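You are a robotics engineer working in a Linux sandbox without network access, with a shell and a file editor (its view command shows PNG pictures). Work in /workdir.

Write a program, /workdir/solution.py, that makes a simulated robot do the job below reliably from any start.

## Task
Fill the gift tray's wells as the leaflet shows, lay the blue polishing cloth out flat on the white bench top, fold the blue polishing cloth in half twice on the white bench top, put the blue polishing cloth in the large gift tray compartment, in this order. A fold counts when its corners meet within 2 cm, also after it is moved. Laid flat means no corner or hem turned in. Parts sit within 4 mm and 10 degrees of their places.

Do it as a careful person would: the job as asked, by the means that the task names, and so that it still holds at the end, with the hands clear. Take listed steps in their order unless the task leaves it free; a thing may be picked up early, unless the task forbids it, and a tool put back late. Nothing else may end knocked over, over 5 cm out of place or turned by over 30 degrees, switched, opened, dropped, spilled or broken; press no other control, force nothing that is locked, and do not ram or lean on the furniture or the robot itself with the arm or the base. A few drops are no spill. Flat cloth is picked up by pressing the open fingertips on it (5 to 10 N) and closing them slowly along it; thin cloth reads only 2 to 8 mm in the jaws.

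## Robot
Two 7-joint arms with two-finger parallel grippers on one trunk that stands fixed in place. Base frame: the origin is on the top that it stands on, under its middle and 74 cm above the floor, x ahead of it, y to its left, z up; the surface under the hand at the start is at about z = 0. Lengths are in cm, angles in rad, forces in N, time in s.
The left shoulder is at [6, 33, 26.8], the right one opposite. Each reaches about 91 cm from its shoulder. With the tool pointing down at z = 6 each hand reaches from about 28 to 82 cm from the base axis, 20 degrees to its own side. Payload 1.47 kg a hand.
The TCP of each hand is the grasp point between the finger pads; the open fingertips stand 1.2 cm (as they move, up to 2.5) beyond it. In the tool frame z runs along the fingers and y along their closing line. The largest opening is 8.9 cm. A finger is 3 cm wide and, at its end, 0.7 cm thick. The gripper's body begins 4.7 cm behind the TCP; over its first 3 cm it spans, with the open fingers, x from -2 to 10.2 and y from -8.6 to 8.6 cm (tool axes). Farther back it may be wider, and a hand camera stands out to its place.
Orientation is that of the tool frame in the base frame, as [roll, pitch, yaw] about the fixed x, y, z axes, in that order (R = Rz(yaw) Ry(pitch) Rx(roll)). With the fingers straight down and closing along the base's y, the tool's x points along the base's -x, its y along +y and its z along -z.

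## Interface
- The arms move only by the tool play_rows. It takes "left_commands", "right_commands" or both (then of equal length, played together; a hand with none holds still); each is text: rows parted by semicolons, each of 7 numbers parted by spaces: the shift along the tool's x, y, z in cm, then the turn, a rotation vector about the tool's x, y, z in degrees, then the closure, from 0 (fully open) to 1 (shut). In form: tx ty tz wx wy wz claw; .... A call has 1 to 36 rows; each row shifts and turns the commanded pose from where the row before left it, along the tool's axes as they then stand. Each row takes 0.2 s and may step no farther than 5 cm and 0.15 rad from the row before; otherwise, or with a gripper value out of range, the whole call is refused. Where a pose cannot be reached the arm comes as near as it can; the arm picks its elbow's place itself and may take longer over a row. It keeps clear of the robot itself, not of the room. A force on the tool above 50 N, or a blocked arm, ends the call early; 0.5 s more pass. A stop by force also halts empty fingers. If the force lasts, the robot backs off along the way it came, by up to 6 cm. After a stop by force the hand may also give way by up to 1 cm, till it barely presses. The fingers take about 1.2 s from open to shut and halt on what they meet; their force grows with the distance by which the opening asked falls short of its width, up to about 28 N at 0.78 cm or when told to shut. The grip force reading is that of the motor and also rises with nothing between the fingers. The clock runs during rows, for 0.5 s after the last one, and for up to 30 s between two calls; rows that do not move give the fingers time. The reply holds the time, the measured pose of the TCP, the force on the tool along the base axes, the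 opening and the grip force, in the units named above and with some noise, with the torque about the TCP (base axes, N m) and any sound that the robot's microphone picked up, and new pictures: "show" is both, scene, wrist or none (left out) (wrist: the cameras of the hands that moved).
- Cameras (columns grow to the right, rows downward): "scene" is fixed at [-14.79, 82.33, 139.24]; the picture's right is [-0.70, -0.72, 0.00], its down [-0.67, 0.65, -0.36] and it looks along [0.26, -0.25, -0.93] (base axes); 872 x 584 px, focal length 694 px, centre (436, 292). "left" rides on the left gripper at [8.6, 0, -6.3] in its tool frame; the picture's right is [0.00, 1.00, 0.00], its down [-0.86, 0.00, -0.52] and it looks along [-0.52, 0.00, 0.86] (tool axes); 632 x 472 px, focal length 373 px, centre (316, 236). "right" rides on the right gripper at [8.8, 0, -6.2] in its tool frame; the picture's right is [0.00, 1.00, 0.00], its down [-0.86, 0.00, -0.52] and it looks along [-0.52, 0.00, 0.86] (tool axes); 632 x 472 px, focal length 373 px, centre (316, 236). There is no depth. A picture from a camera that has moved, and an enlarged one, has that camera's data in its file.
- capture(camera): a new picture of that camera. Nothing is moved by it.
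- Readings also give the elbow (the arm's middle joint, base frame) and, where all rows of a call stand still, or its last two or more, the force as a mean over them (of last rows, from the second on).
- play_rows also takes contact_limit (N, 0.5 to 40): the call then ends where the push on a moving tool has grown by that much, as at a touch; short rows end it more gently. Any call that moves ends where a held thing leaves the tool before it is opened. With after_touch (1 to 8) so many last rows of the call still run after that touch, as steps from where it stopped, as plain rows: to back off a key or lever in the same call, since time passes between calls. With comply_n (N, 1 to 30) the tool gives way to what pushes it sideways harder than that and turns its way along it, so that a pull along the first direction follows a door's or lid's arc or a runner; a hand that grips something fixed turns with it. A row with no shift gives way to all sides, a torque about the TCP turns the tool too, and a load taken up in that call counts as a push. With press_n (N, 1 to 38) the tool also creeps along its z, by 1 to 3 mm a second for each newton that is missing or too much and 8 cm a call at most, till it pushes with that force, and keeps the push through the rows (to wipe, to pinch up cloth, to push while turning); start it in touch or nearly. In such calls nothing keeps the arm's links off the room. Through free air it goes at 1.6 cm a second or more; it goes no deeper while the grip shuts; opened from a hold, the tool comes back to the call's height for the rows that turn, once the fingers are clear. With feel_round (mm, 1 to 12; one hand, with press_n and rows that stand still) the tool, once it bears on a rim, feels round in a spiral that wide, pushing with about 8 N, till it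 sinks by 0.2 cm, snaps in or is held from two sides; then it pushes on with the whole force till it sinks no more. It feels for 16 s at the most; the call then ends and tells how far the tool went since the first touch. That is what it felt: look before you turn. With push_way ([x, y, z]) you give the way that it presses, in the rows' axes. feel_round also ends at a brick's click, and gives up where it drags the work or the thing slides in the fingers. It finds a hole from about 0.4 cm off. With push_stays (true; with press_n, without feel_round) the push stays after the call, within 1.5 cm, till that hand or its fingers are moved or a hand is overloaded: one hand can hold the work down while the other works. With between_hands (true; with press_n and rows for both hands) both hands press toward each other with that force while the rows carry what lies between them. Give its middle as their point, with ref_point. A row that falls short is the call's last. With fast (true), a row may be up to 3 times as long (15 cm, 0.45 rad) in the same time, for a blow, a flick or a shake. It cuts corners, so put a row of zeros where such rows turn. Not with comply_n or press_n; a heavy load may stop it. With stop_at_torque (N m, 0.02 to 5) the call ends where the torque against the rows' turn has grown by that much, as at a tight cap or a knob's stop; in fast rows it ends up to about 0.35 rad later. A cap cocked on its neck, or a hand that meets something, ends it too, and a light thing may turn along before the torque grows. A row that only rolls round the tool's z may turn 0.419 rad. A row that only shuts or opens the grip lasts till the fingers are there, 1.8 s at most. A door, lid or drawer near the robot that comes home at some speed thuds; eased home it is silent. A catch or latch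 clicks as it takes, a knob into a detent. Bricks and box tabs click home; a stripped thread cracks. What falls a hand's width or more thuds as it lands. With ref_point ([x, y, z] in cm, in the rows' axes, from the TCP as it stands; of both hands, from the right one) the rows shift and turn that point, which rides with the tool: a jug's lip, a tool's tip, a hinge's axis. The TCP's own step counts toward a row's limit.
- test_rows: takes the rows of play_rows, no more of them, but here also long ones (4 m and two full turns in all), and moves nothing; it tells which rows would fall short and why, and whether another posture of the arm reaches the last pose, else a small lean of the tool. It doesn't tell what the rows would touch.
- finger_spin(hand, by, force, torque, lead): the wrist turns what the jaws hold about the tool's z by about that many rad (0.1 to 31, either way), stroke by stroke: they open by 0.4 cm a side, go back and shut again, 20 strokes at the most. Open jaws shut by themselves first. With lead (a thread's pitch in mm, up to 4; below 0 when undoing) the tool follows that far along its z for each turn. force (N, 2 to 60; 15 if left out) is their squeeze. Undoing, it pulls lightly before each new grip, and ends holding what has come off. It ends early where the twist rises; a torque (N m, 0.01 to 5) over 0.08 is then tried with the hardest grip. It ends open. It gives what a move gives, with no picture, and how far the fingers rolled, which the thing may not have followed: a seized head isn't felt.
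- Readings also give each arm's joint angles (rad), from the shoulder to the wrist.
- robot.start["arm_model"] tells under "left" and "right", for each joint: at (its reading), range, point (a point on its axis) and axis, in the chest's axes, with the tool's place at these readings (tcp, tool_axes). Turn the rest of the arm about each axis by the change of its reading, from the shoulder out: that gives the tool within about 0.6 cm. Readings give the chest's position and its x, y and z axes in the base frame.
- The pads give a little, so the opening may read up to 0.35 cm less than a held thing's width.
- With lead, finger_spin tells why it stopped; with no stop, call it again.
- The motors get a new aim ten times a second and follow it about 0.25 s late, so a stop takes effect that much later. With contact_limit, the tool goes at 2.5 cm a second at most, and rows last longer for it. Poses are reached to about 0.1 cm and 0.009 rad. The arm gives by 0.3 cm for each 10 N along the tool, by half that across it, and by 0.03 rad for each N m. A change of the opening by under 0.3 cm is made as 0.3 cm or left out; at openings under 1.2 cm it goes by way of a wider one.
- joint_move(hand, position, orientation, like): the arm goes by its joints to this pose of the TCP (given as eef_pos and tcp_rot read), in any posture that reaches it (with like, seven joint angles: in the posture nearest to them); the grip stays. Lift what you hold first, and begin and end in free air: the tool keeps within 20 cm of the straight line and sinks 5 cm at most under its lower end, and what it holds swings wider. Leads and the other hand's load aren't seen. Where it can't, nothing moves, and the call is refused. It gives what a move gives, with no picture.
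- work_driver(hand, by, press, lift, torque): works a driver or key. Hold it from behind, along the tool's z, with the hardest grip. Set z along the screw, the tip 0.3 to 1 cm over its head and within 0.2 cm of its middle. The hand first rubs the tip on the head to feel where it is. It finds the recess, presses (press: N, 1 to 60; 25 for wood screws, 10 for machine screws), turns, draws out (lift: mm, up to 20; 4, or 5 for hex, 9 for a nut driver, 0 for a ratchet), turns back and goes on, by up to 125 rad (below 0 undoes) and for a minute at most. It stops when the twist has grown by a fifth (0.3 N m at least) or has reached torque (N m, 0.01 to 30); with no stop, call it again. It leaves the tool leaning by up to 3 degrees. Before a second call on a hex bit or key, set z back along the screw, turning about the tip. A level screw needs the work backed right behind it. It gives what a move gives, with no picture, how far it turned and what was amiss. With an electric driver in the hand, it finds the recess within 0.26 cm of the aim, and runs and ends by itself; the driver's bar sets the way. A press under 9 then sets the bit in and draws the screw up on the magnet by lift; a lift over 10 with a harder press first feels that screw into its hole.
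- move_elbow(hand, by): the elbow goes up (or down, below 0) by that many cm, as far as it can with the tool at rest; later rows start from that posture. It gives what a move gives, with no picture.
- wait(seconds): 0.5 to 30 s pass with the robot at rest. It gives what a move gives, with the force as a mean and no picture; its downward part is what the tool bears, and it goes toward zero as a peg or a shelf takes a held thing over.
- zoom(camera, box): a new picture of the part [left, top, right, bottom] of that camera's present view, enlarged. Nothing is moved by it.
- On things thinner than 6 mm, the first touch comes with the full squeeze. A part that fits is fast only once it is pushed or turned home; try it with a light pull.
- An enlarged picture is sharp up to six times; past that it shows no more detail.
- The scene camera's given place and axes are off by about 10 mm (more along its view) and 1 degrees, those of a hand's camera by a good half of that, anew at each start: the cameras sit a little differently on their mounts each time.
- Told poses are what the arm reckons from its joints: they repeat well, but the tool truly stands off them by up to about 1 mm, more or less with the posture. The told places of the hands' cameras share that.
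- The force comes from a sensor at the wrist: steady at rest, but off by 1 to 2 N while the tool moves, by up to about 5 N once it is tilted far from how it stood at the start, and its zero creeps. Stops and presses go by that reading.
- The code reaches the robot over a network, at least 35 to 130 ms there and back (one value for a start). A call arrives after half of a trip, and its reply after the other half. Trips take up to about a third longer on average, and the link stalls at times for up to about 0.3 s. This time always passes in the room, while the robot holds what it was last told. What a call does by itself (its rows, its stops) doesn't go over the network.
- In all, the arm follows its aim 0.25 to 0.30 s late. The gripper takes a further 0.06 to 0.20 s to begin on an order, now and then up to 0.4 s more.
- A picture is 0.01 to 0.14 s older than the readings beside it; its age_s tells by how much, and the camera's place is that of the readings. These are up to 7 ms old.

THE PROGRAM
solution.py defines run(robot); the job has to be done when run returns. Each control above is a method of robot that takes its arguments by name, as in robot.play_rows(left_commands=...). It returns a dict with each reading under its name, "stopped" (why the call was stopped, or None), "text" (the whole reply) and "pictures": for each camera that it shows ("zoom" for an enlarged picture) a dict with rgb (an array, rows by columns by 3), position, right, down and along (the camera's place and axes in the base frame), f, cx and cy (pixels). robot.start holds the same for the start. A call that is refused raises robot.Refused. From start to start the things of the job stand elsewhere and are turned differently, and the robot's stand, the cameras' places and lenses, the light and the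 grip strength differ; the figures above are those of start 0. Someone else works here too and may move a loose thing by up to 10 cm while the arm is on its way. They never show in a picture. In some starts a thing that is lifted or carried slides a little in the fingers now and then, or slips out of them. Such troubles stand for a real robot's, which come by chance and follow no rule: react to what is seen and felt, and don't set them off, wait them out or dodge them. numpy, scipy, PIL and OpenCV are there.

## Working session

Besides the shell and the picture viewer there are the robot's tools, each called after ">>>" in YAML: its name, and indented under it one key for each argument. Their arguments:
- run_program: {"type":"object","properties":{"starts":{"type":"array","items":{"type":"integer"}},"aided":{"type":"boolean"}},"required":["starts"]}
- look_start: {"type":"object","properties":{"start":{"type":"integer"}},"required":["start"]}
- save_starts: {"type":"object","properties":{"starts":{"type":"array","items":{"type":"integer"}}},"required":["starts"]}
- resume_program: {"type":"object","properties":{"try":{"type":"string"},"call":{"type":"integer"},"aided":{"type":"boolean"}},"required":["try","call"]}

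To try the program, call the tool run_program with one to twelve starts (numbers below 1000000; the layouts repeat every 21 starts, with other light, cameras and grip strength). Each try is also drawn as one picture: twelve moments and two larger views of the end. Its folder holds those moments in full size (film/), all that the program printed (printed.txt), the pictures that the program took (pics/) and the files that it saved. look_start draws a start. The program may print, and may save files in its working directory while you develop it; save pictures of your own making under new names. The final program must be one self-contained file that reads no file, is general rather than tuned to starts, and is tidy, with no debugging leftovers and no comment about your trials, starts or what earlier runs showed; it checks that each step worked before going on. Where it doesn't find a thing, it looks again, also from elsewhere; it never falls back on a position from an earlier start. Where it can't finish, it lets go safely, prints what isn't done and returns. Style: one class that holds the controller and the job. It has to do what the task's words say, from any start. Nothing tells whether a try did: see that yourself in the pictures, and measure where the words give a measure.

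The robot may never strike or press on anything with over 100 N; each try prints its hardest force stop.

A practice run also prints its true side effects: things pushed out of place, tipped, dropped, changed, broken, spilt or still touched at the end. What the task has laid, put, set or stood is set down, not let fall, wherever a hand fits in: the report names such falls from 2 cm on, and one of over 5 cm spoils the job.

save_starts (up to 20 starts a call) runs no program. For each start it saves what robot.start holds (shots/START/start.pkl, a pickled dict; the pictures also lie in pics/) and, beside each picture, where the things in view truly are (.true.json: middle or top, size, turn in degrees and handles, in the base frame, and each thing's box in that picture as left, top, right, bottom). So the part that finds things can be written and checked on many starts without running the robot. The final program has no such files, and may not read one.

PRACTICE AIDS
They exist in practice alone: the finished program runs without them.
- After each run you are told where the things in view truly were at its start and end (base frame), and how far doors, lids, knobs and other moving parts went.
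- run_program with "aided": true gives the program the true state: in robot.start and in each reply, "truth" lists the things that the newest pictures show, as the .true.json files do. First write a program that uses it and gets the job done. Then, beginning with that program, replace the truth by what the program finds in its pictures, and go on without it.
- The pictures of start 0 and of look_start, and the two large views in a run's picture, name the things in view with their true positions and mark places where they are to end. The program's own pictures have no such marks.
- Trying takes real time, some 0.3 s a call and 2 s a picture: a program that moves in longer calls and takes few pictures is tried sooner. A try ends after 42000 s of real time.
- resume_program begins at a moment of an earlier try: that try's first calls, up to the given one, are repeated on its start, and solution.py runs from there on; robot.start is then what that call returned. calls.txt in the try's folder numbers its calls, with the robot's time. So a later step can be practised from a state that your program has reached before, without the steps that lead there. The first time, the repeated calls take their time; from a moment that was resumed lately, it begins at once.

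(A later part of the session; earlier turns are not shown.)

View /workdir/tmp/b.png

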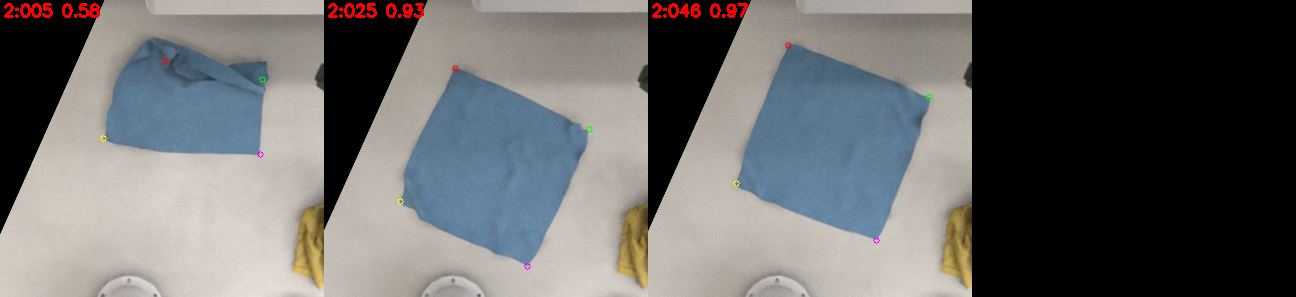

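View /workdir/tmp/a.png

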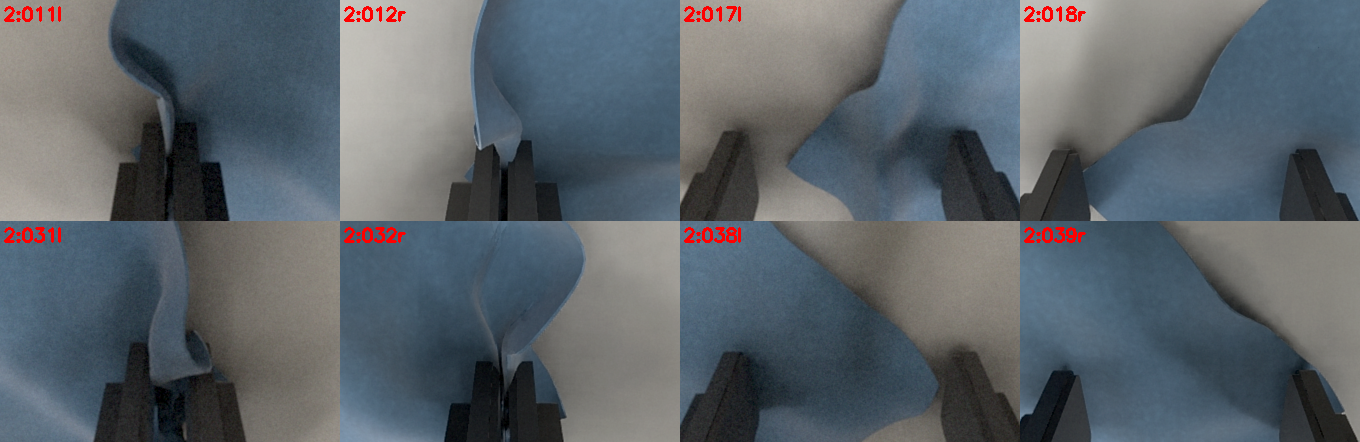

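```bash
cd /workdir && ls && wc -l src/* && cat mk.sh && cat src/00_head.py src/10_geom.py
```

```text
__pycache__
dev
l.sh
mk.sh
montage.py
pics
runs
shots
solution.py
src
start0
tab.py
tmp
v.sh
   67 src/00_head.py
  120 src/10_geom.py
  231 src/20_vis.py
  195 src/30_core.py
   84 src/40_look.py
  211 src/50_parts.py
  174 src/60_cloth.py
 1082 total
cat src/[0-8]*.py dev/dbg.py "$@" > solution.py; python3 -m py_compile solution.py
"""Pack a gift set: seat six parts in the tray, then spread, fold and stow the cloth.

Lengths are in cm and angles in degrees. A hand pose is the vector
[x, y, z, yaw, lean_x, lean_y]: yaw is the heading that the hand's camera looks along,
and lean is the way and the angle by which the wrist leans from upright.
"""
from types import SimpleNamespace

import cv2
import numpy as np
from scipy.optimize import least_squares
from scipy.spatial.transform import Rotation

# The robot.
LEFT, RIGHT = "left", "right"
OTHER = {LEFT: RIGHT, RIGHT: LEFT}
SHOULDER = {LEFT: np.array([6.0, 33.0, 26.8]), RIGHT: np.array([6.0, -33.0, 26.8])}
LINKS = np.array([[0, 0, 0], [0, 0, 0], [0, 0, 29.3], [5.25, 0, 0], [-7.75, 0, 34.26], [0, 0, 0], [-7.6, 0, 9.7], [0, 0, 14.98]])
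JOINT_SENSE = {LEFT: np.array([-1, 1, -1, 1, -1, 1, -1]), RIGHT: np.ones(7)}
JOINT_RANGE = np.array([[-3.0, -2.0, -3.0, 0.6, -3.0, -1.6, -2.9], [3.0, 2.0, 3.0, 3.15, 3.0, 3.0, 2.9]])
ARM_SPHERES = [  # link, centre in that link's frame, radius
    [3, 0, -2, 0, 7.5], [3, -7.75, -2, 1.3, 6.0], [3, -7.75, 0, 8.3, 5.2], [3, -7.75, 0, 12, 5.0],
    [4, 0, 0, -19, 5.0], [4, 0, -1, -16, 4.8], [4, 0, -2, -13, 4.8], [4, 0, -3.5, -10, 4.7], [4, 0, -5, -7, 4.6],
    [4, 0, -5, -3.5, 4.6], [4, 0, -5, 0, 4.6], [5, 0, 0, 0, 4.8], [5, -3.8, 0, 0, 4.6],
    [7, 0, 0, -27, 4.4], [7, 0, 0, -23.5, 4.4], [7, 0, 0, -20, 4.4], [7, 0, 0, -16, 4.4],
    [7, 0, -2, -11, 4.0], [7, 0, 2, -11, 4.0], [7, 5.5, 0, -10, 1.5], [7, 8.7, 0, -6.3, 2.3]]
OPEN = 8.9

# The fixed room: walls and the window sill that overhangs the bench.
BACK_WALL_X, SIDE_WALL_Y, FRONT_EDGE_X = 63.6, 103.0, -4.4
SILL = np.array([[42.0, -200.0, 36.3], [70.0, 29.7, 39.6]])

# The leaflet's dark drawings, as [leftward, up its slope] from the middle of its foot.
LEAFLET_SLOPE = np.array([0.454, 0.0, 0.891])
LEAFLET_DRAWINGS = np.array([[[11.5, 12.9], [4.4, 11.0], [8.5, 1.5], [15.8, 4.0]],
                             [[-6.8, 11.7], [-13.1, 11.7], [-13.1, 1.3], [-6.8, 1.3]],
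                             [[14.3, 24.2], [8.7, 22.8], [12.2, 14.6], [17.8, 16.2]]])

# The tray, in its own frame: x points from the large compartment to the wells.
TRAY_HALF, TRAY_RIM, FOAM_TOP, TRAY_FLOOR = np.array([16.25, 10.0]), 2.2, 1.52, 0.45
COMPARTMENT = np.array([-6.25, 0.0])

# The leaflet's plan in the order of its steps: the part, its well's middle and half its width.
WELLS = [SimpleNamespace(kind=kind, xy=np.array(xy), half=half) for kind, xy, half in [
    ("brooch", (12.7, -6.4), 1.87), ("phial", (12.7, 0.0), 1.37), ("pot", (12.7, 6.4), 2.1),
    ("thimble", (6.6, 0.0), 1.04), ("ring", (6.6, 6.4), 2.1), ("ring", (6.6, -6.4), 2.1)]]

# Each part's size, and the [z, radius] outlines of its coloured piece and of a cap that hides some of that.
PARTS = {kind: SimpleNamespace(width=width, height=height, profile=profile, cap=cap) for kind, width, height, profile, cap in [
    ("brooch", 3.6, 2.5, [[2.38, 1.2], [2.53, 1.11]], None),
    ("phial", 2.6, 5.2, [[0.0, 1.05], [3.2, 1.27]], [[3.82, 0.92], [5.1, 0.95]]),
    ("pot", 4.0, 3.1, [[2.0, 1.87], [2.58, 1.95]], None),
    ("thimble", 2.0, 2.7, [[-0.2, 0.84], [2.3, 0.82]], None),
    ("ring", 4.0, 2.8, [[2.52, 2.01], [2.6, 2.01]], None)]}
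GRASP_HEIGHT, CARRY_LIFT = 1.2, 4.6

# Where the hands wait and look from, and how far aside they go to look again.
HOME = {LEFT: np.array([32.0, 58.0, 24.0, -135.0, 0.0, 0.0]), RIGHT: np.array([27.0, -4.0, 26.0, -120.0, 0.0, 0.0])}
SURVEY_POSES = [[22, 70, 32, 0, -22, 0], [32, 52, 34, -90, 0, -18], [20, 83, 34, -90, 0, -18]]
NUDGES = [(0.0, 0.0), (-5.0, -9.0), (6.0, -3.0)]

# The cloth is worked in the lane: the strip of bench, as [x, y, heading], that both hands reach.
CLOTH_SIDE = 28.4
LANE = np.array([34.7, 25.0, -24.0])
SIDE = {LEFT: 1, RIGHT: -1}
LOOKOUTS = {LEFT: [[32, 22, 44, -114, -9, -19], [41, 38, 44, -114, -7, -15], [24, 62, 40, -90, 0, -16], [8, 72, 40, -90, 0, 0]],
            RIGHT: [[29, 23, 28, -90, 0, -10], [29, 12, 26, -255, 0, 0]]}


def unit(v):
    v = np.asarray(v, float)
    return v / np.maximum(np.linalg.norm(v, axis=-1, keepdims=True), 1e-9)


def length(v):
    return np.linalg.norm(v, axis=-1)


def heading(v):
    v = np.asarray(v, float)
    return np.degrees(np.arctan2(v[..., 1], v[..., 0]))


def toward(angle):
    return np.stack([np.cos(np.radians(angle)), np.sin(np.radians(angle))], -1)


def wrap(angle, period=360.0):
    return (angle + period / 2) % period - period / 2


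def turned(points, angle):
    return np.asarray(points, float) @ np.array([toward(angle), toward(angle + 90)])


def pose_at(xy, z, yaw, lean=(0.0, 0.0)):
    return np.array([xy[0], xy[1], z, yaw, lean[0], lean[1]], float)


def raised(pose, z):
    return pose_at(pose, z, pose[3], pose[4:])


def axes_of(poses):
    """The tool's axes (as columns) for one pose or an array of them."""
    poses = np.asarray(poses, float)
    zero = np.zeros_like(poses[..., 0])
    lean = Rotation.from_rotvec(np.stack([-poses[..., 5], poses[..., 4], zero], -1), degrees=True)
    spin = Rotation.from_rotvec(np.stack([zero, zero, poses[..., 3]], -1), degrees=True)
    return (lean * spin).as_matrix() * [-1.0, 1.0, -1.0]


def pose_of(position, axes):
    up = -axes[:, 2]
    lean = unit(up[:2]) * np.degrees(np.arctan2(length(up[:2]), up[2]))
    spin = axes_of(pose_at(position, 0, 0, lean)).T @ axes
    return pose_at(position, position[2], -heading(spin[:, 0]), lean)


def fingertip(width):
    """How far the fingertips stand beyond the TCP at this opening."""
    return np.sqrt(5.5 ** 2 - (width / 2 - 0.8) ** 2) - 2.94


def tip_pose(xy, z, yaw, lean=(0.0, 0.0), width=0.2):
    """The pose that has the middle of the fingertips at this place."""
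    pose = pose_at(xy, z, yaw, lean)
    pose[:3] -= fingertip(width) * axes_of(pose)[:, 2]
    return pose


def shifted(pose, xy=(0.0, 0.0), z=0.0):
    return pose + pose_at(xy, z, 0.0)


def box_distance(points, low, high):
    """Signed distance to an axis-parallel box."""
    beyond = np.maximum(np.asarray(low) - points, points - np.asarray(high))
    return length(np.maximum(beyond, 0)) + np.minimum(beyond.max(-1), 0)


def link_frames(hand, joints):
    """The origin and the axes of each link and, last, of the tool."""
    origin, frame = SHOULDER[hand], np.eye(3)
    origins, frames = [], []
    for index, (offset, angle) in enumerate(zip(LINKS, np.r_[joints * JOINT_SENSE[hand], np.pi])):
        c, s = np.cos(angle), np.sin(angle)
        origin = origin + frame @ offset
        frame = frame @ ([[c, 0, s], [0, 1, 0], [-s, 0, c]] if index in (1, 3, 5) else [[c, -s, 0], [s, c, 0], [0, 0, 1]])
        origins.append(origin)
        frames.append(frame)
    return np.array(origins), np.array(frames)


def sweep(hand, joints, poses, width, load):
    """Foresee the arm on its way through the poses, turning its joints as little as it can.

    Gives the spheres that cover it at each pose, and how much room its joints have left.
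    """
    tip, half = fingertip(width), width / 2
    spheres = ARM_SPHERES + load
    for side in (-1, 1):
        spheres += [[7, x, side * (half + 0.3), tip - 0.5, 0.5] for x in (-1.1, 0, 1.1)]
        spheres += [[7, x, side * (half + 0.5), tip - 2.2, 0.8] for x in (-0.8, 0.8)]
        spheres += [[7, 0, side * (half + 0.9), tip - 4.4, 1.6], [7, 0, side * (half + 2.2), tip - 7, 2.0]]
    spheres = np.array(spheres) * [1, 1, JOINT_SENSE[hand][0], 1, 1]
    link = spheres[:, 0].astype(int)
    joints = np.array(joints)
    origins, frames = link_frames(hand, joints)
    centres, room = [], []
    for pose, axes in zip(poses, axes_of(poses)):
        for _ in range(4):
            hinges = frames[range(7), :, [2, 1, 2, 1, 2, 1, 2]] * JOINT_SENSE[hand][:, None]
            jacobian = np.c_[np.cross(hinges, origins[7] - origins[:7]), 20 * hinges].T
            error = np.r_[pose[:3] - origins[7], 10 * np.cross(frames[7].T, axes.T).sum(0)]
            joints += jacobian.T @ np.linalg.solve(jacobian @ jacobian.T + 0.5 * np.eye(6), error)
            origins, frames = link_frames(hand, joints)
            short = length(pose[:3] - origins[7])
            if short < 0.2:
                break
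        centres.append(origins[link] + np.einsum("nij,nj->ni", frames[link], spheres[:, 1:4]))
        room.append(-short if short > 0.5 else 12 * min(*(joints - JOINT_RANGE[0]), *(JOINT_RANGE[1] - joints)))
    return SimpleNamespace(centres=np.array(centres), radii=spheres[:, 4], room=np.array(room), joints=joints)


def in_lane(along, across=0.0):
    return LANE[:2] + turned([along, across], LANE[2])
```

```bash
cd /workdir && cat src/30_core.py src/60_cloth.py
```

```text
class GiftPacker:
    """The two-arm controller and the job. A step that can't go on raises RuntimeError."""

    def __init__(self, robot):
        self.robot = robot
        self.now = dict(robot.start)
        self.opening = {hand: self.now[hand + "_width"] for hand in SHOULDER}
        self.mount = {hand: np.zeros(7) for hand in SHOULDER}
        self.load = {hand: [] for hand in SHOULDER}
        self.white = {}
        self.tray = None
        self.leaflet = None
        self.clutter = {}
        self.loose = []
        self.filled = set()
        self.done = []

    # ------------------------------------------------------------------ motion

    def pose(self, hand):
        """The measured pose, its yaw counted the way the last joint is wound."""
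        axes = Rotation.from_euler("xyz", self.now[hand + "_tcp_rot"]).as_matrix()
        pose = pose_of(self.now[hand + "_eef_pos"], axes)
        spin = np.degrees(self.now[hand + "_joint angles"][6]) * (1 if hand == LEFT else -1)
        near = heading(pose[:2] - SHOULDER[hand][:2]) - 180 + spin
        pose[3] = near + wrap(pose[3] - near)
        return pose

    def width(self, hand):
        return self.now[hand + "_width"]

    @staticmethod
    def unwound(hand, pose):
        """The same pose with the yaw that lies within the last joint's range."""
        middle = heading(pose[:2] - SHOULDER[hand][:2]) - 180
        return pose_at(pose, pose[2], middle + wrap(pose[3] - middle), pose[4:])

    @staticmethod
    def steps(waypoints, step=4.0, turn=7.5):
        """Poses along straight legs, the first left out. A waypoint may hold a pose per hand."""
        poses = []
        for a, b in zip(waypoints, waypoints[1:]):
            change = np.asarray(b) - a
            count = max(1, np.ceil(length(change[..., :3]).max() / step), np.ceil(length(change[..., 3:]).max() / turn))
            poses.extend(np.linspace(a, b, int(count) + 1)[1:])
        return np.array(poses)

    def room_distance(self, points):
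        """Distance from points to the furniture, the robot's columns and the things on the bench."""
        flat = points[..., :2]
        gaps = [BACK_WALL_X - points[..., 0], SIDE_WALL_Y - points[..., 1], box_distance(points, *SILL) - 0.5,
                length(flat) - 4.5]
        gaps += [np.maximum(length(flat - shoulder[:2]) - 7.0, points[..., 2] - 30) for shoulder in SHOULDER.values()]
        if self.leaflet is not None:
            local = turned(flat - self.leaflet[:2], -self.leaflet[2])
            face = 0.454 * points[..., 2] - 0.891 * local[..., 0]
            beyond = np.stack([face, abs(local[..., 1]) - 21.0, points[..., 2] - 26.5], -1)
            gaps.append(box_distance(beyond, -1e3, 0) - 0.3)
        return np.min(gaps, 0)

    def clutter_distance(self, points, ignore=()):
        """Distance from points to the tray and to the loose things, each a set of upright cylinders."""
        gaps = [np.full(points.shape[:-1], 99.0)]
        if self.tray is not None and "tray" not in ignore:
            local = np.dstack([turned(points[..., :2] - self.tray[:2], -self.tray[2]), points[..., 2]])
            gaps.append(box_distance(local, [*-TRAY_HALF, -9], [*TRAY_HALF, TRAY_RIM]))
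        upright = [(part.kind, part.xy, part.floor) for part in self.loose if "parts" not in ignore]
        upright += [(WELLS[index].kind, self.on_tray(WELLS[index].xy), TRAY_FLOOR) for index in self.filled]
        cylinders = [[*xy, PARTS[kind].width * (0.62 if kind == "brooch" else 0.5), floor + PARTS[kind].height]
                     for kind, xy, floor in upright]
        cylinders += [row for name, rows in self.clutter.items() if name not in ignore for row in rows]
        if cylinders:
            x, y, radius, height = np.transpose(cylinders)
            low = points[..., 2] < height.max() + 8
            near = points[low][:, None]
            distance = np.maximum(length(near[..., :2] - np.c_[x, y]) - radius, near[..., 2] - height)
            gaps[0][low] = distance.min(1)
        return np.min(gaps, 0)

    def on_tray(self, local):
        return self.tray[:2] + turned(local, self.tray[2])

    def margins(self, paths, width=None, ignore=()):
        """The room that the arms have at each pose of their paths; below zero it can't be taken."""
        arms = {hand: sweep(hand, self.now[hand + "_joint angles"], paths.get(hand, [self.pose(hand)]),
                            width if width and hand in paths else self.width(hand), self.load[hand]) for hand in SHOULDER}
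        left, right = arms.values()
        apart = length(left.centres[:, :, None] - right.centres[:, None]) - left.radii[:, None] - right.radii
        gaps = [apart.min((1, 2))]
        for arm in map(arms.get, paths):
            distance = np.minimum(self.room_distance(arm.centres), self.clutter_distance(arm.centres, ignore))
            gaps += [arm.room, (distance - arm.radii).min(1)]
        return np.min(gaps, 0)

    def margin(self, ways, width=None, ignore=()):
        """The least room along each hand's waypoints, not counting the way to the first."""
        waypoints = np.stack(list(ways.values()), 1)
        lead = self.steps([np.array([self.pose(hand) for hand in ways]), waypoints[0]], 8.0, 25.0)
        poses = np.array([*lead, *self.steps(waypoints, 1.5)])
        return self.margins(dict(zip(ways, poses.swapaxes(0, 1))), width, ignore)[len(lead) - 1:].min()

    def play(self, paths, openings=None, **options):
        """Run the hands through equally many poses. Tells whether the rows were stopped."""
        rows = {}
        for hand, poses in paths.items():
            poses = np.vstack([self.pose(hand), poses])
            axes = axes_of(poses)
            shifts = np.einsum("nij,ni->nj", axes[:-1], np.diff(poses[:, :3], axis=0))
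            turns = Rotation.from_matrix(axes[:-1].transpose(0, 2, 1) @ axes[1:]).as_rotvec(degrees=True)
            asked = np.broadcast_to(self.opening[hand] if openings is None else openings, len(shifts))
            self.opening[hand] = asked[-1]
            table = np.c_[shifts, turns, np.clip(1 - asked / OPEN, 0, 1)]
            rows[hand + "_commands"] = [" ".join(f"{value:.4f}" for value in row) for row in table]
        for first in range(0, len(shifts), 36):
            commands = {key: ";".join(lines[first:first + 36]) for key, lines in rows.items()}
            self.now.update(self.robot.play_rows(**commands, **options))
            if self.now["stopped"]:
                return True
        return False

    def follow(self, paths, openings=None):
        """Play paths that should meet nothing, and check that the hands arrived."""
        if self.play(paths, openings):
            raise RuntimeError(self.now["stopped"])
        for hand, poses in paths.items():
            if length(self.pose(hand)[:3] - poses[-1][:3]) > 1.5:
                raise RuntimeError(f"the {hand} hand fell short of its goal")

    def move(self, hand, *waypoints, step=3.0, opening=None):
        self.follow({hand: self.steps([self.pose(hand), *waypoints], step)}, opening)

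    def move_both(self, *waypoints, step=2.5):
        """Move both hands in step; each waypoint is a pair of poses, left then right."""
        poses = self.steps([np.array([self.pose(LEFT), self.pose(RIGHT)]), *map(np.array, waypoints)], step)
        self.follow({LEFT: poses[:, 0], RIGHT: poses[:, 1]})

    def grip(self, hand, opening, rows=1, **options):
        openings = np.linspace(self.opening[hand], opening, rows + 1)[1:]
        self.play({hand: np.tile(self.pose(hand), (rows, 1))}, openings, **options)

    def rest(self, seconds=0.5):
        self.now.update(self.robot.wait(seconds=seconds))

    def route(self, hand, goal, width, ignore=()):
        """Waypoints through free air: the plainest way if it is clear, else one bent until it is."""
        start, base = self.pose(hand), SHOULDER[hand][:2]

        def rated(vias):
            margins = self.margins({hand: self.steps([start, start, *vias, goal], 1.5)}, width, ignore)
            ramp = 0.12 * np.arange(len(margins)) - 0.4
            wanted = np.minimum(1.2, np.minimum(margins[0] + ramp, max(margins[-1], 0.3) + ramp[::-1]))
            return SimpleNamespace(vias=vias, lack=(np.maximum(wanted - margins, 0) ** 2).sum(),
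                                   passable=margins.min() > min(-0.3, margins[0] - 0.2))

        bearing = (heading(start[:2] - base) + heading(goal[:2] - base)) / 2
        hub = base + 29.0 * toward(bearing) if hand == LEFT else [28.0, (start[1] + goal[1]) / 2]
        aside = turned(unit(goal[:2] - start[:2]), 90)
        plain = [[]] + [[shifted((start + goal) / 2, by * aside)] for by in (5, -5, 10, -10)]
        for z in sorted({max(start[2], goal[2], floor) for floor in (0.0, 14.0, 22.0, 30.0)}):
            plain += [[raised(start, z), raised(goal, z)],
                      [raised(start, z), pose_at(hub, z, (start[3] + goal[3]) / 2), raised(goal, z)]]
        plain += [[raised(start, max(start[2], 12)), pose_at(hub, 18, (start[3] + goal[3]) / 2), raised(goal, max(goal[2], 12))]]
        best = None
        for option in map(rated, plain):
            if best is None or option.lack < best.lack:
                best = option
            if best.lack < 0.05:
                break
        random = np.random.default_rng(0)
        for _ in range(400):
            if best.lack < 0.05:
                break
            vias = np.array(best.vias) if len(best.vias) else np.linspace(start, goal, 5)[1:-1]
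            vias[random.integers(len(vias))] += random.normal(0, [2, 2, 2.5, 10, 6, 6]) * random.uniform(0.3, 1.5)
            vias[:, 2] = np.maximum(vias[:, 2], min(start[2], goal[2]))
            best = min(best, rated(vias), key=lambda option: option.lack)
        if not best.passable:
            raise RuntimeError(f"no clear way for the {hand} hand")
        return [*best.vias, goal]

    def travel(self, hand, goal, opening=None, ignore=(), step=4.5):
        way = self.route(hand, goal, self.width(hand) if opening is None else opening, ignore)
        self.move(hand, *way, step=step, opening=opening)

    def go_home(self, hand):
        """Go to the waiting place and there undo the twist that the upper arm has gathered."""
        home = HOME[hand]
        self.travel(hand, home)
        if abs(self.now[hand + "_joint angles"][2]) > 0.2:
            joints = [np.radians(heading(home[:2] - SHOULDER[hand][:2])) * JOINT_SENSE[hand][0], -0.3, 0.0, 2.3, 0.0, 1.1, 0.0]
            self.now.update(self.robot.joint_move(
                hand=hand, position=home[:3].tolist(), orientation=Rotation.from_matrix(axes_of(home)).as_euler("xyz").tolist(),
                like=sweep(hand, joints, np.tile(home, (3, 1)), OPEN, []).joints.tolist()))

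    # ------------------------------------------------------------------ handling cloth

    def see_cloth(self, hand=LEFT, whole=True):
        """The cloth's shape, from as many views as it takes to see some or the whole of it."""
        known, cloth = 0, None
        for view in self.look_from(hand, np.array(LOOKOUTS[hand], float)):
            cells, places = cloth_cells(view)
            known = np.where(known == 0, np.sign(cells), known)
            mask = largest_patch(cv2.morphologyEx(np.uint8(known > 0), cv2.MORPH_OPEN, np.ones((3, 3))))
            unseen = (cv2.dilate(mask, np.ones((9, 9))) > 0) & cv2.erode(np.uint8(known == 0), np.ones((3, 3)))
            cloth = shape_of(mask, places) if mask.sum() > 3000 else None
            if cloth and not (whole and unseen.any()):
                break
        if cloth is None:
            raise RuntimeError("the cloth wasn't found")
        return cloth

    def tips(self, hand):
        """The hand's pose, with the place of its shut fingertips for that of the TCP."""
        pose = self.pose(hand)
        return np.r_[pose[:3] + fingertip(0.2) * axes_of(pose)[:, 2], pose[3:]]

    def steer(self, hands, waypoints, step=2.5, opening=None):
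        """Lead the fingertips through waypoints (one per hand in each), leaning the wrists as the room demands."""
        def rated(tips):
            poses = [[tip_pose(tip, tip[2], tip[3], tip[4:]) for tip in pair] for pair in tips]
            paths = dict(zip(hands, self.steps([np.array([*map(self.pose, hands)]), *np.array(poses)], step).swapaxes(0, 1)))
            margins = self.margins(paths)
            return SimpleNamespace(tips=tips, paths=paths, lack=(np.maximum(0.4 - margins, 0) ** 2).sum(), least=margins.min())

        best, random = rated(np.array(waypoints)), np.random.default_rng(0)
        airborne = np.argwhere(best.tips[..., 2] > 1.5)
        for _ in range(400 if len(airborne) else 0):
            if best.lack < 0.3:
                break
            tips = best.tips.copy()
            tips[(*random.choice(airborne), slice(4, 6))] += random.normal(0, 6, 2)
            option = rated(tips)
            if option.lack < 0.98 * best.lack:
                best = option
        if best.least < -0.8:
            raise RuntimeError("no room to move the cloth")
        self.follow(best.paths, opening)

    def touch_down(self, choices, opening, hover=4.5):
        """Set each hand's open fingertips on the cloth, at the best of its choices of [x, y, yaw, cost]."""
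        ways = {}
        for hand, options in choices.items():
            leans = [(0, 0), (-12, 0), (-22, 4)]
            lows = [self.unwound(hand, tip_pose(option, 1.2, option[2], width=opening)) for option in options]
            plans = [[tip_pose(low, hover, low[3], lean, opening), low] for low in lows for lean in leans]
            ways[hand] = self.best_way(hand, plans, opening, costs=np.repeat(np.array(options)[:, 3], len(leans)), least=-0.7)
            self.travel(hand, ways[hand][0], opening)
        self.play({hand: np.linspace(*way, int(1.6 * hover))[1:] for hand, way in ways.items()}, contact_limit=4)
        self.play({hand: np.linspace(way[1], shifted(way[1], z=-1.8), 7) for hand, way in ways.items()}, contact_limit=3)

    def work_jaws(self, inwards, openings, force):
        """Open or shut the jaws while they press on the cloth; each hand's inner finger stays where it is."""
        paths = {}
        for hand, inward in inwards.items():
            narrowing = self.opening[hand] - np.r_[self.opening[hand], openings[:-1]]
            paths[hand] = self.pose(hand) + np.outer(narrowing / 2, pose_at(toward(inward), 0, 0))
        self.play(paths, openings, press_n=force)

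    def pinch(self, inwards):
        """Gather up the cloth under the open fingertips. If a hand gets none, all let go again."""
        opening = self.opening[next(iter(inwards))]
        self.work_jaws(inwards, np.r_[opening, opening, np.arange(opening, 1.1, -0.4), 0, 0, 0], 8)
        if min(map(self.width, inwards)) > 0.19:
            return True
        self.unpinch(inwards, opening)
        return False

    def unpinch(self, inwards, opening):
        """Spread the pinched cloth out again and lift the hands off it."""
        self.play({hand: np.linspace(self.pose(hand), raised(self.pose(hand), 2.0), 5)[1:] for hand in inwards}, contact_limit=3)
        self.work_jaws(inwards, np.r_[0, 0, np.linspace(0, opening, 5), opening], 4)
        self.lift_off(inwards)

    def lift_off(self, hands, opening=None):
        self.steer(hands, [[raised(self.tips(hand), max(5.0, self.tips(hand)[2])) for hand in hands]], opening=opening)

    def pinch_tips(self, tips, yaws, depth=7.0, opening=6.0, hover=4.5):
        """Pinch a tip of the cloth with each hand, at about these yaws, the inner finger this deep in."""
        def choices(tip, wish):
            xy = tip.xy + (depth - opening / 2) * toward(tip.inward)
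            return [[*xy, yaw, abs(wrap(yaw - wish)) / 90] for yaw in (tip.inward - 90, tip.inward + 90)]

        self.touch_down({hand: choices(tips[hand], yaws[hand]) for hand in tips}, opening, hover)
        return self.pinch({hand: tip.inward for hand, tip in tips.items()})

    # ------------------------------------------------------------------ spreading the cloth

    @staticmethod
    def abreast(along, z, apart, yaws, across=0.0, leans=((0, 0), (0, 0))):
        """Fingertip poses for both hands, side by side in the lane."""
        return [pose_at(in_lane(along, across + side * apart / 2), z, yaw, lean) for side, yaw, lean in zip((1, -1), yaws, leans)]

    def hands_apart(self):
        return length(self.tips(LEFT)[:3] - self.tips(RIGHT)[:3])

    def stretch(self, most):
        """Draw the hands apart until the cloth is taut, this far at most. Gives how far apart to keep them."""
        way = unit(self.tips(LEFT)[:2] - self.tips(RIGHT)[:2])
        gains = np.arange(0.0, (most - self.hands_apart()) / 2, 0.2)
        paths = {hand: [shifted(self.pose(hand), SIDE[hand] * gain * way) for gain in gains] for hand in SIDE}
        taut = len(gains) > 1 and self.play(paths, contact_limit=2.0)
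        return self.hands_apart() - 1.5 * taut

    def draw_out(self, cloth):
        """Let the cloth hang from one tip and lay it out lengthwise, so that a corner trails behind."""
        tips = [tip_of(cloth, cloth.outline @ toward(angle)) for angle in range(0, 360, 30)]
        tip = max(tips, key=lambda tip: length(tip.xy - cloth.middle) - 3 * max(0, abs(length(tip.xy - SHOULDER[LEFT][:2]) - 33) - 7))
        if not self.pinch_tips({LEFT: tip}, {LEFT: -150}, hover=7.5):
            raise RuntimeError("the cloth couldn't be pinched")
        start = self.tips(LEFT)
        self.steer([LEFT], [[raised(start, 9)], [pose_at((31, 37), 38, -180)], [pose_at((31, 15), 38, -180)]], 3.5)
        self.steer([LEFT], [[pose_at((31, y), z, -180)] for y, z in [(15, 33), (44, 4), (49, 1)]])

    def lay_away(self, most, end):
        """Let the cloth hang from both hands and lay it down the lane, so that its lowest corners trail."""
        yaws = [LANE[2] - 90] * 2
        apart = np.clip(self.hands_apart(), 19.0, most)
        self.steer(SIDE, [[raised(self.tips(hand), 4.0) for hand in SIDE], self.abreast(-3, 15, apart, yaws), self.abreast(-13, 29, apart, yaws)])
        apart = self.stretch(most)
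        aside, back = min(0.0, 11 - apart / 2), [(-22, 4)] * 2
        self.steer(SIDE, [self.abreast(-13, 27, apart, yaws), self.abreast(0, 15, apart, yaws, aside),
                          self.abreast(end - 4, 3, apart, yaws, aside, back), self.abreast(end, 1, apart, yaws, aside, back)])

    def take_trailing_corner(self, hand, reach):
        for _ in range(3):
            cloth = self.see_cloth(hand, whole=False)
            if self.pinch_tips({hand: tip_of(cloth, reach(cloth.outline))}, {hand: LANE[2] - 90}):
                return
        raise RuntimeError("a corner of the cloth couldn't be pinched")

    def open_out(self, cloth):
        """Find two neighbouring corners by letting the cloth hang, and lay it out from them."""
        self.draw_out(cloth)
        self.take_trailing_corner(RIGHT, lambda outline: length(outline - self.tips(LEFT)[:2]))
        self.lay_away(30.0, 11.0)
        self.grip(LEFT, 3.5)
        self.lift_off([LEFT])
        self.take_trailing_corner(LEFT, lambda outline: -outline @ toward(LANE[2]))
        self.lay_away(21.0, 17.0)
        for hand in SIDE:
            self.grip(hand, 3.5)
        self.lift_off(SIDE)

    def lay_anew(self, left, right, end):
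        """Lift the cloth by two corners at the near (-1) or far (1) end and lay it from the other end."""
        yaws = LANE[2] - 90 + 45 * end * np.array([1, -1])
        if not self.pinch_tips({LEFT: left, RIGHT: right}, dict(zip(SIDE, yaws))):
            return
        apart = np.clip(self.hands_apart(), 17.0, 18.0)
        under_sill = [(-20, 22), (-52, 0)]
        if end < 0:
            rise = [self.abreast(-3, 6, apart, yaws), self.abreast(3, 20, apart, yaws, 2, [(-8, 10), (-22, 0)]),
                    self.abreast(16, 25, apart, yaws, 4, under_sill)]
        else:
            rise = [self.abreast(4, 4, apart, yaws), self.abreast(-4, 20, apart, yaws), self.abreast(-16, 27, apart, yaws)]
        self.steer(SIDE, rise)
        apart = self.stretch(18.0)
        if end < 0:
            fall = [self.abreast(16, 23, apart, yaws, 4, under_sill), self.abreast(9, 19, apart, yaws, 3, [(-10, 14), (-32, 0)])]
        else:
            fall = [self.abreast(-16, 23, apart, yaws), self.abreast(-9, 19, apart, yaws)]
        self.steer(SIDE, fall + [self.abreast(end * along, z, apart, yaws) for along, z in [(2, 9), (9, 2), (12, 0.6)]])
        self.unpinch({hand: yaw - 90 * end for hand, yaw in zip(SIDE, yaws)}, 6.2)

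    def stand_back(self):
        for hand in (RIGHT, LEFT):
            self.go_home(hand)
```

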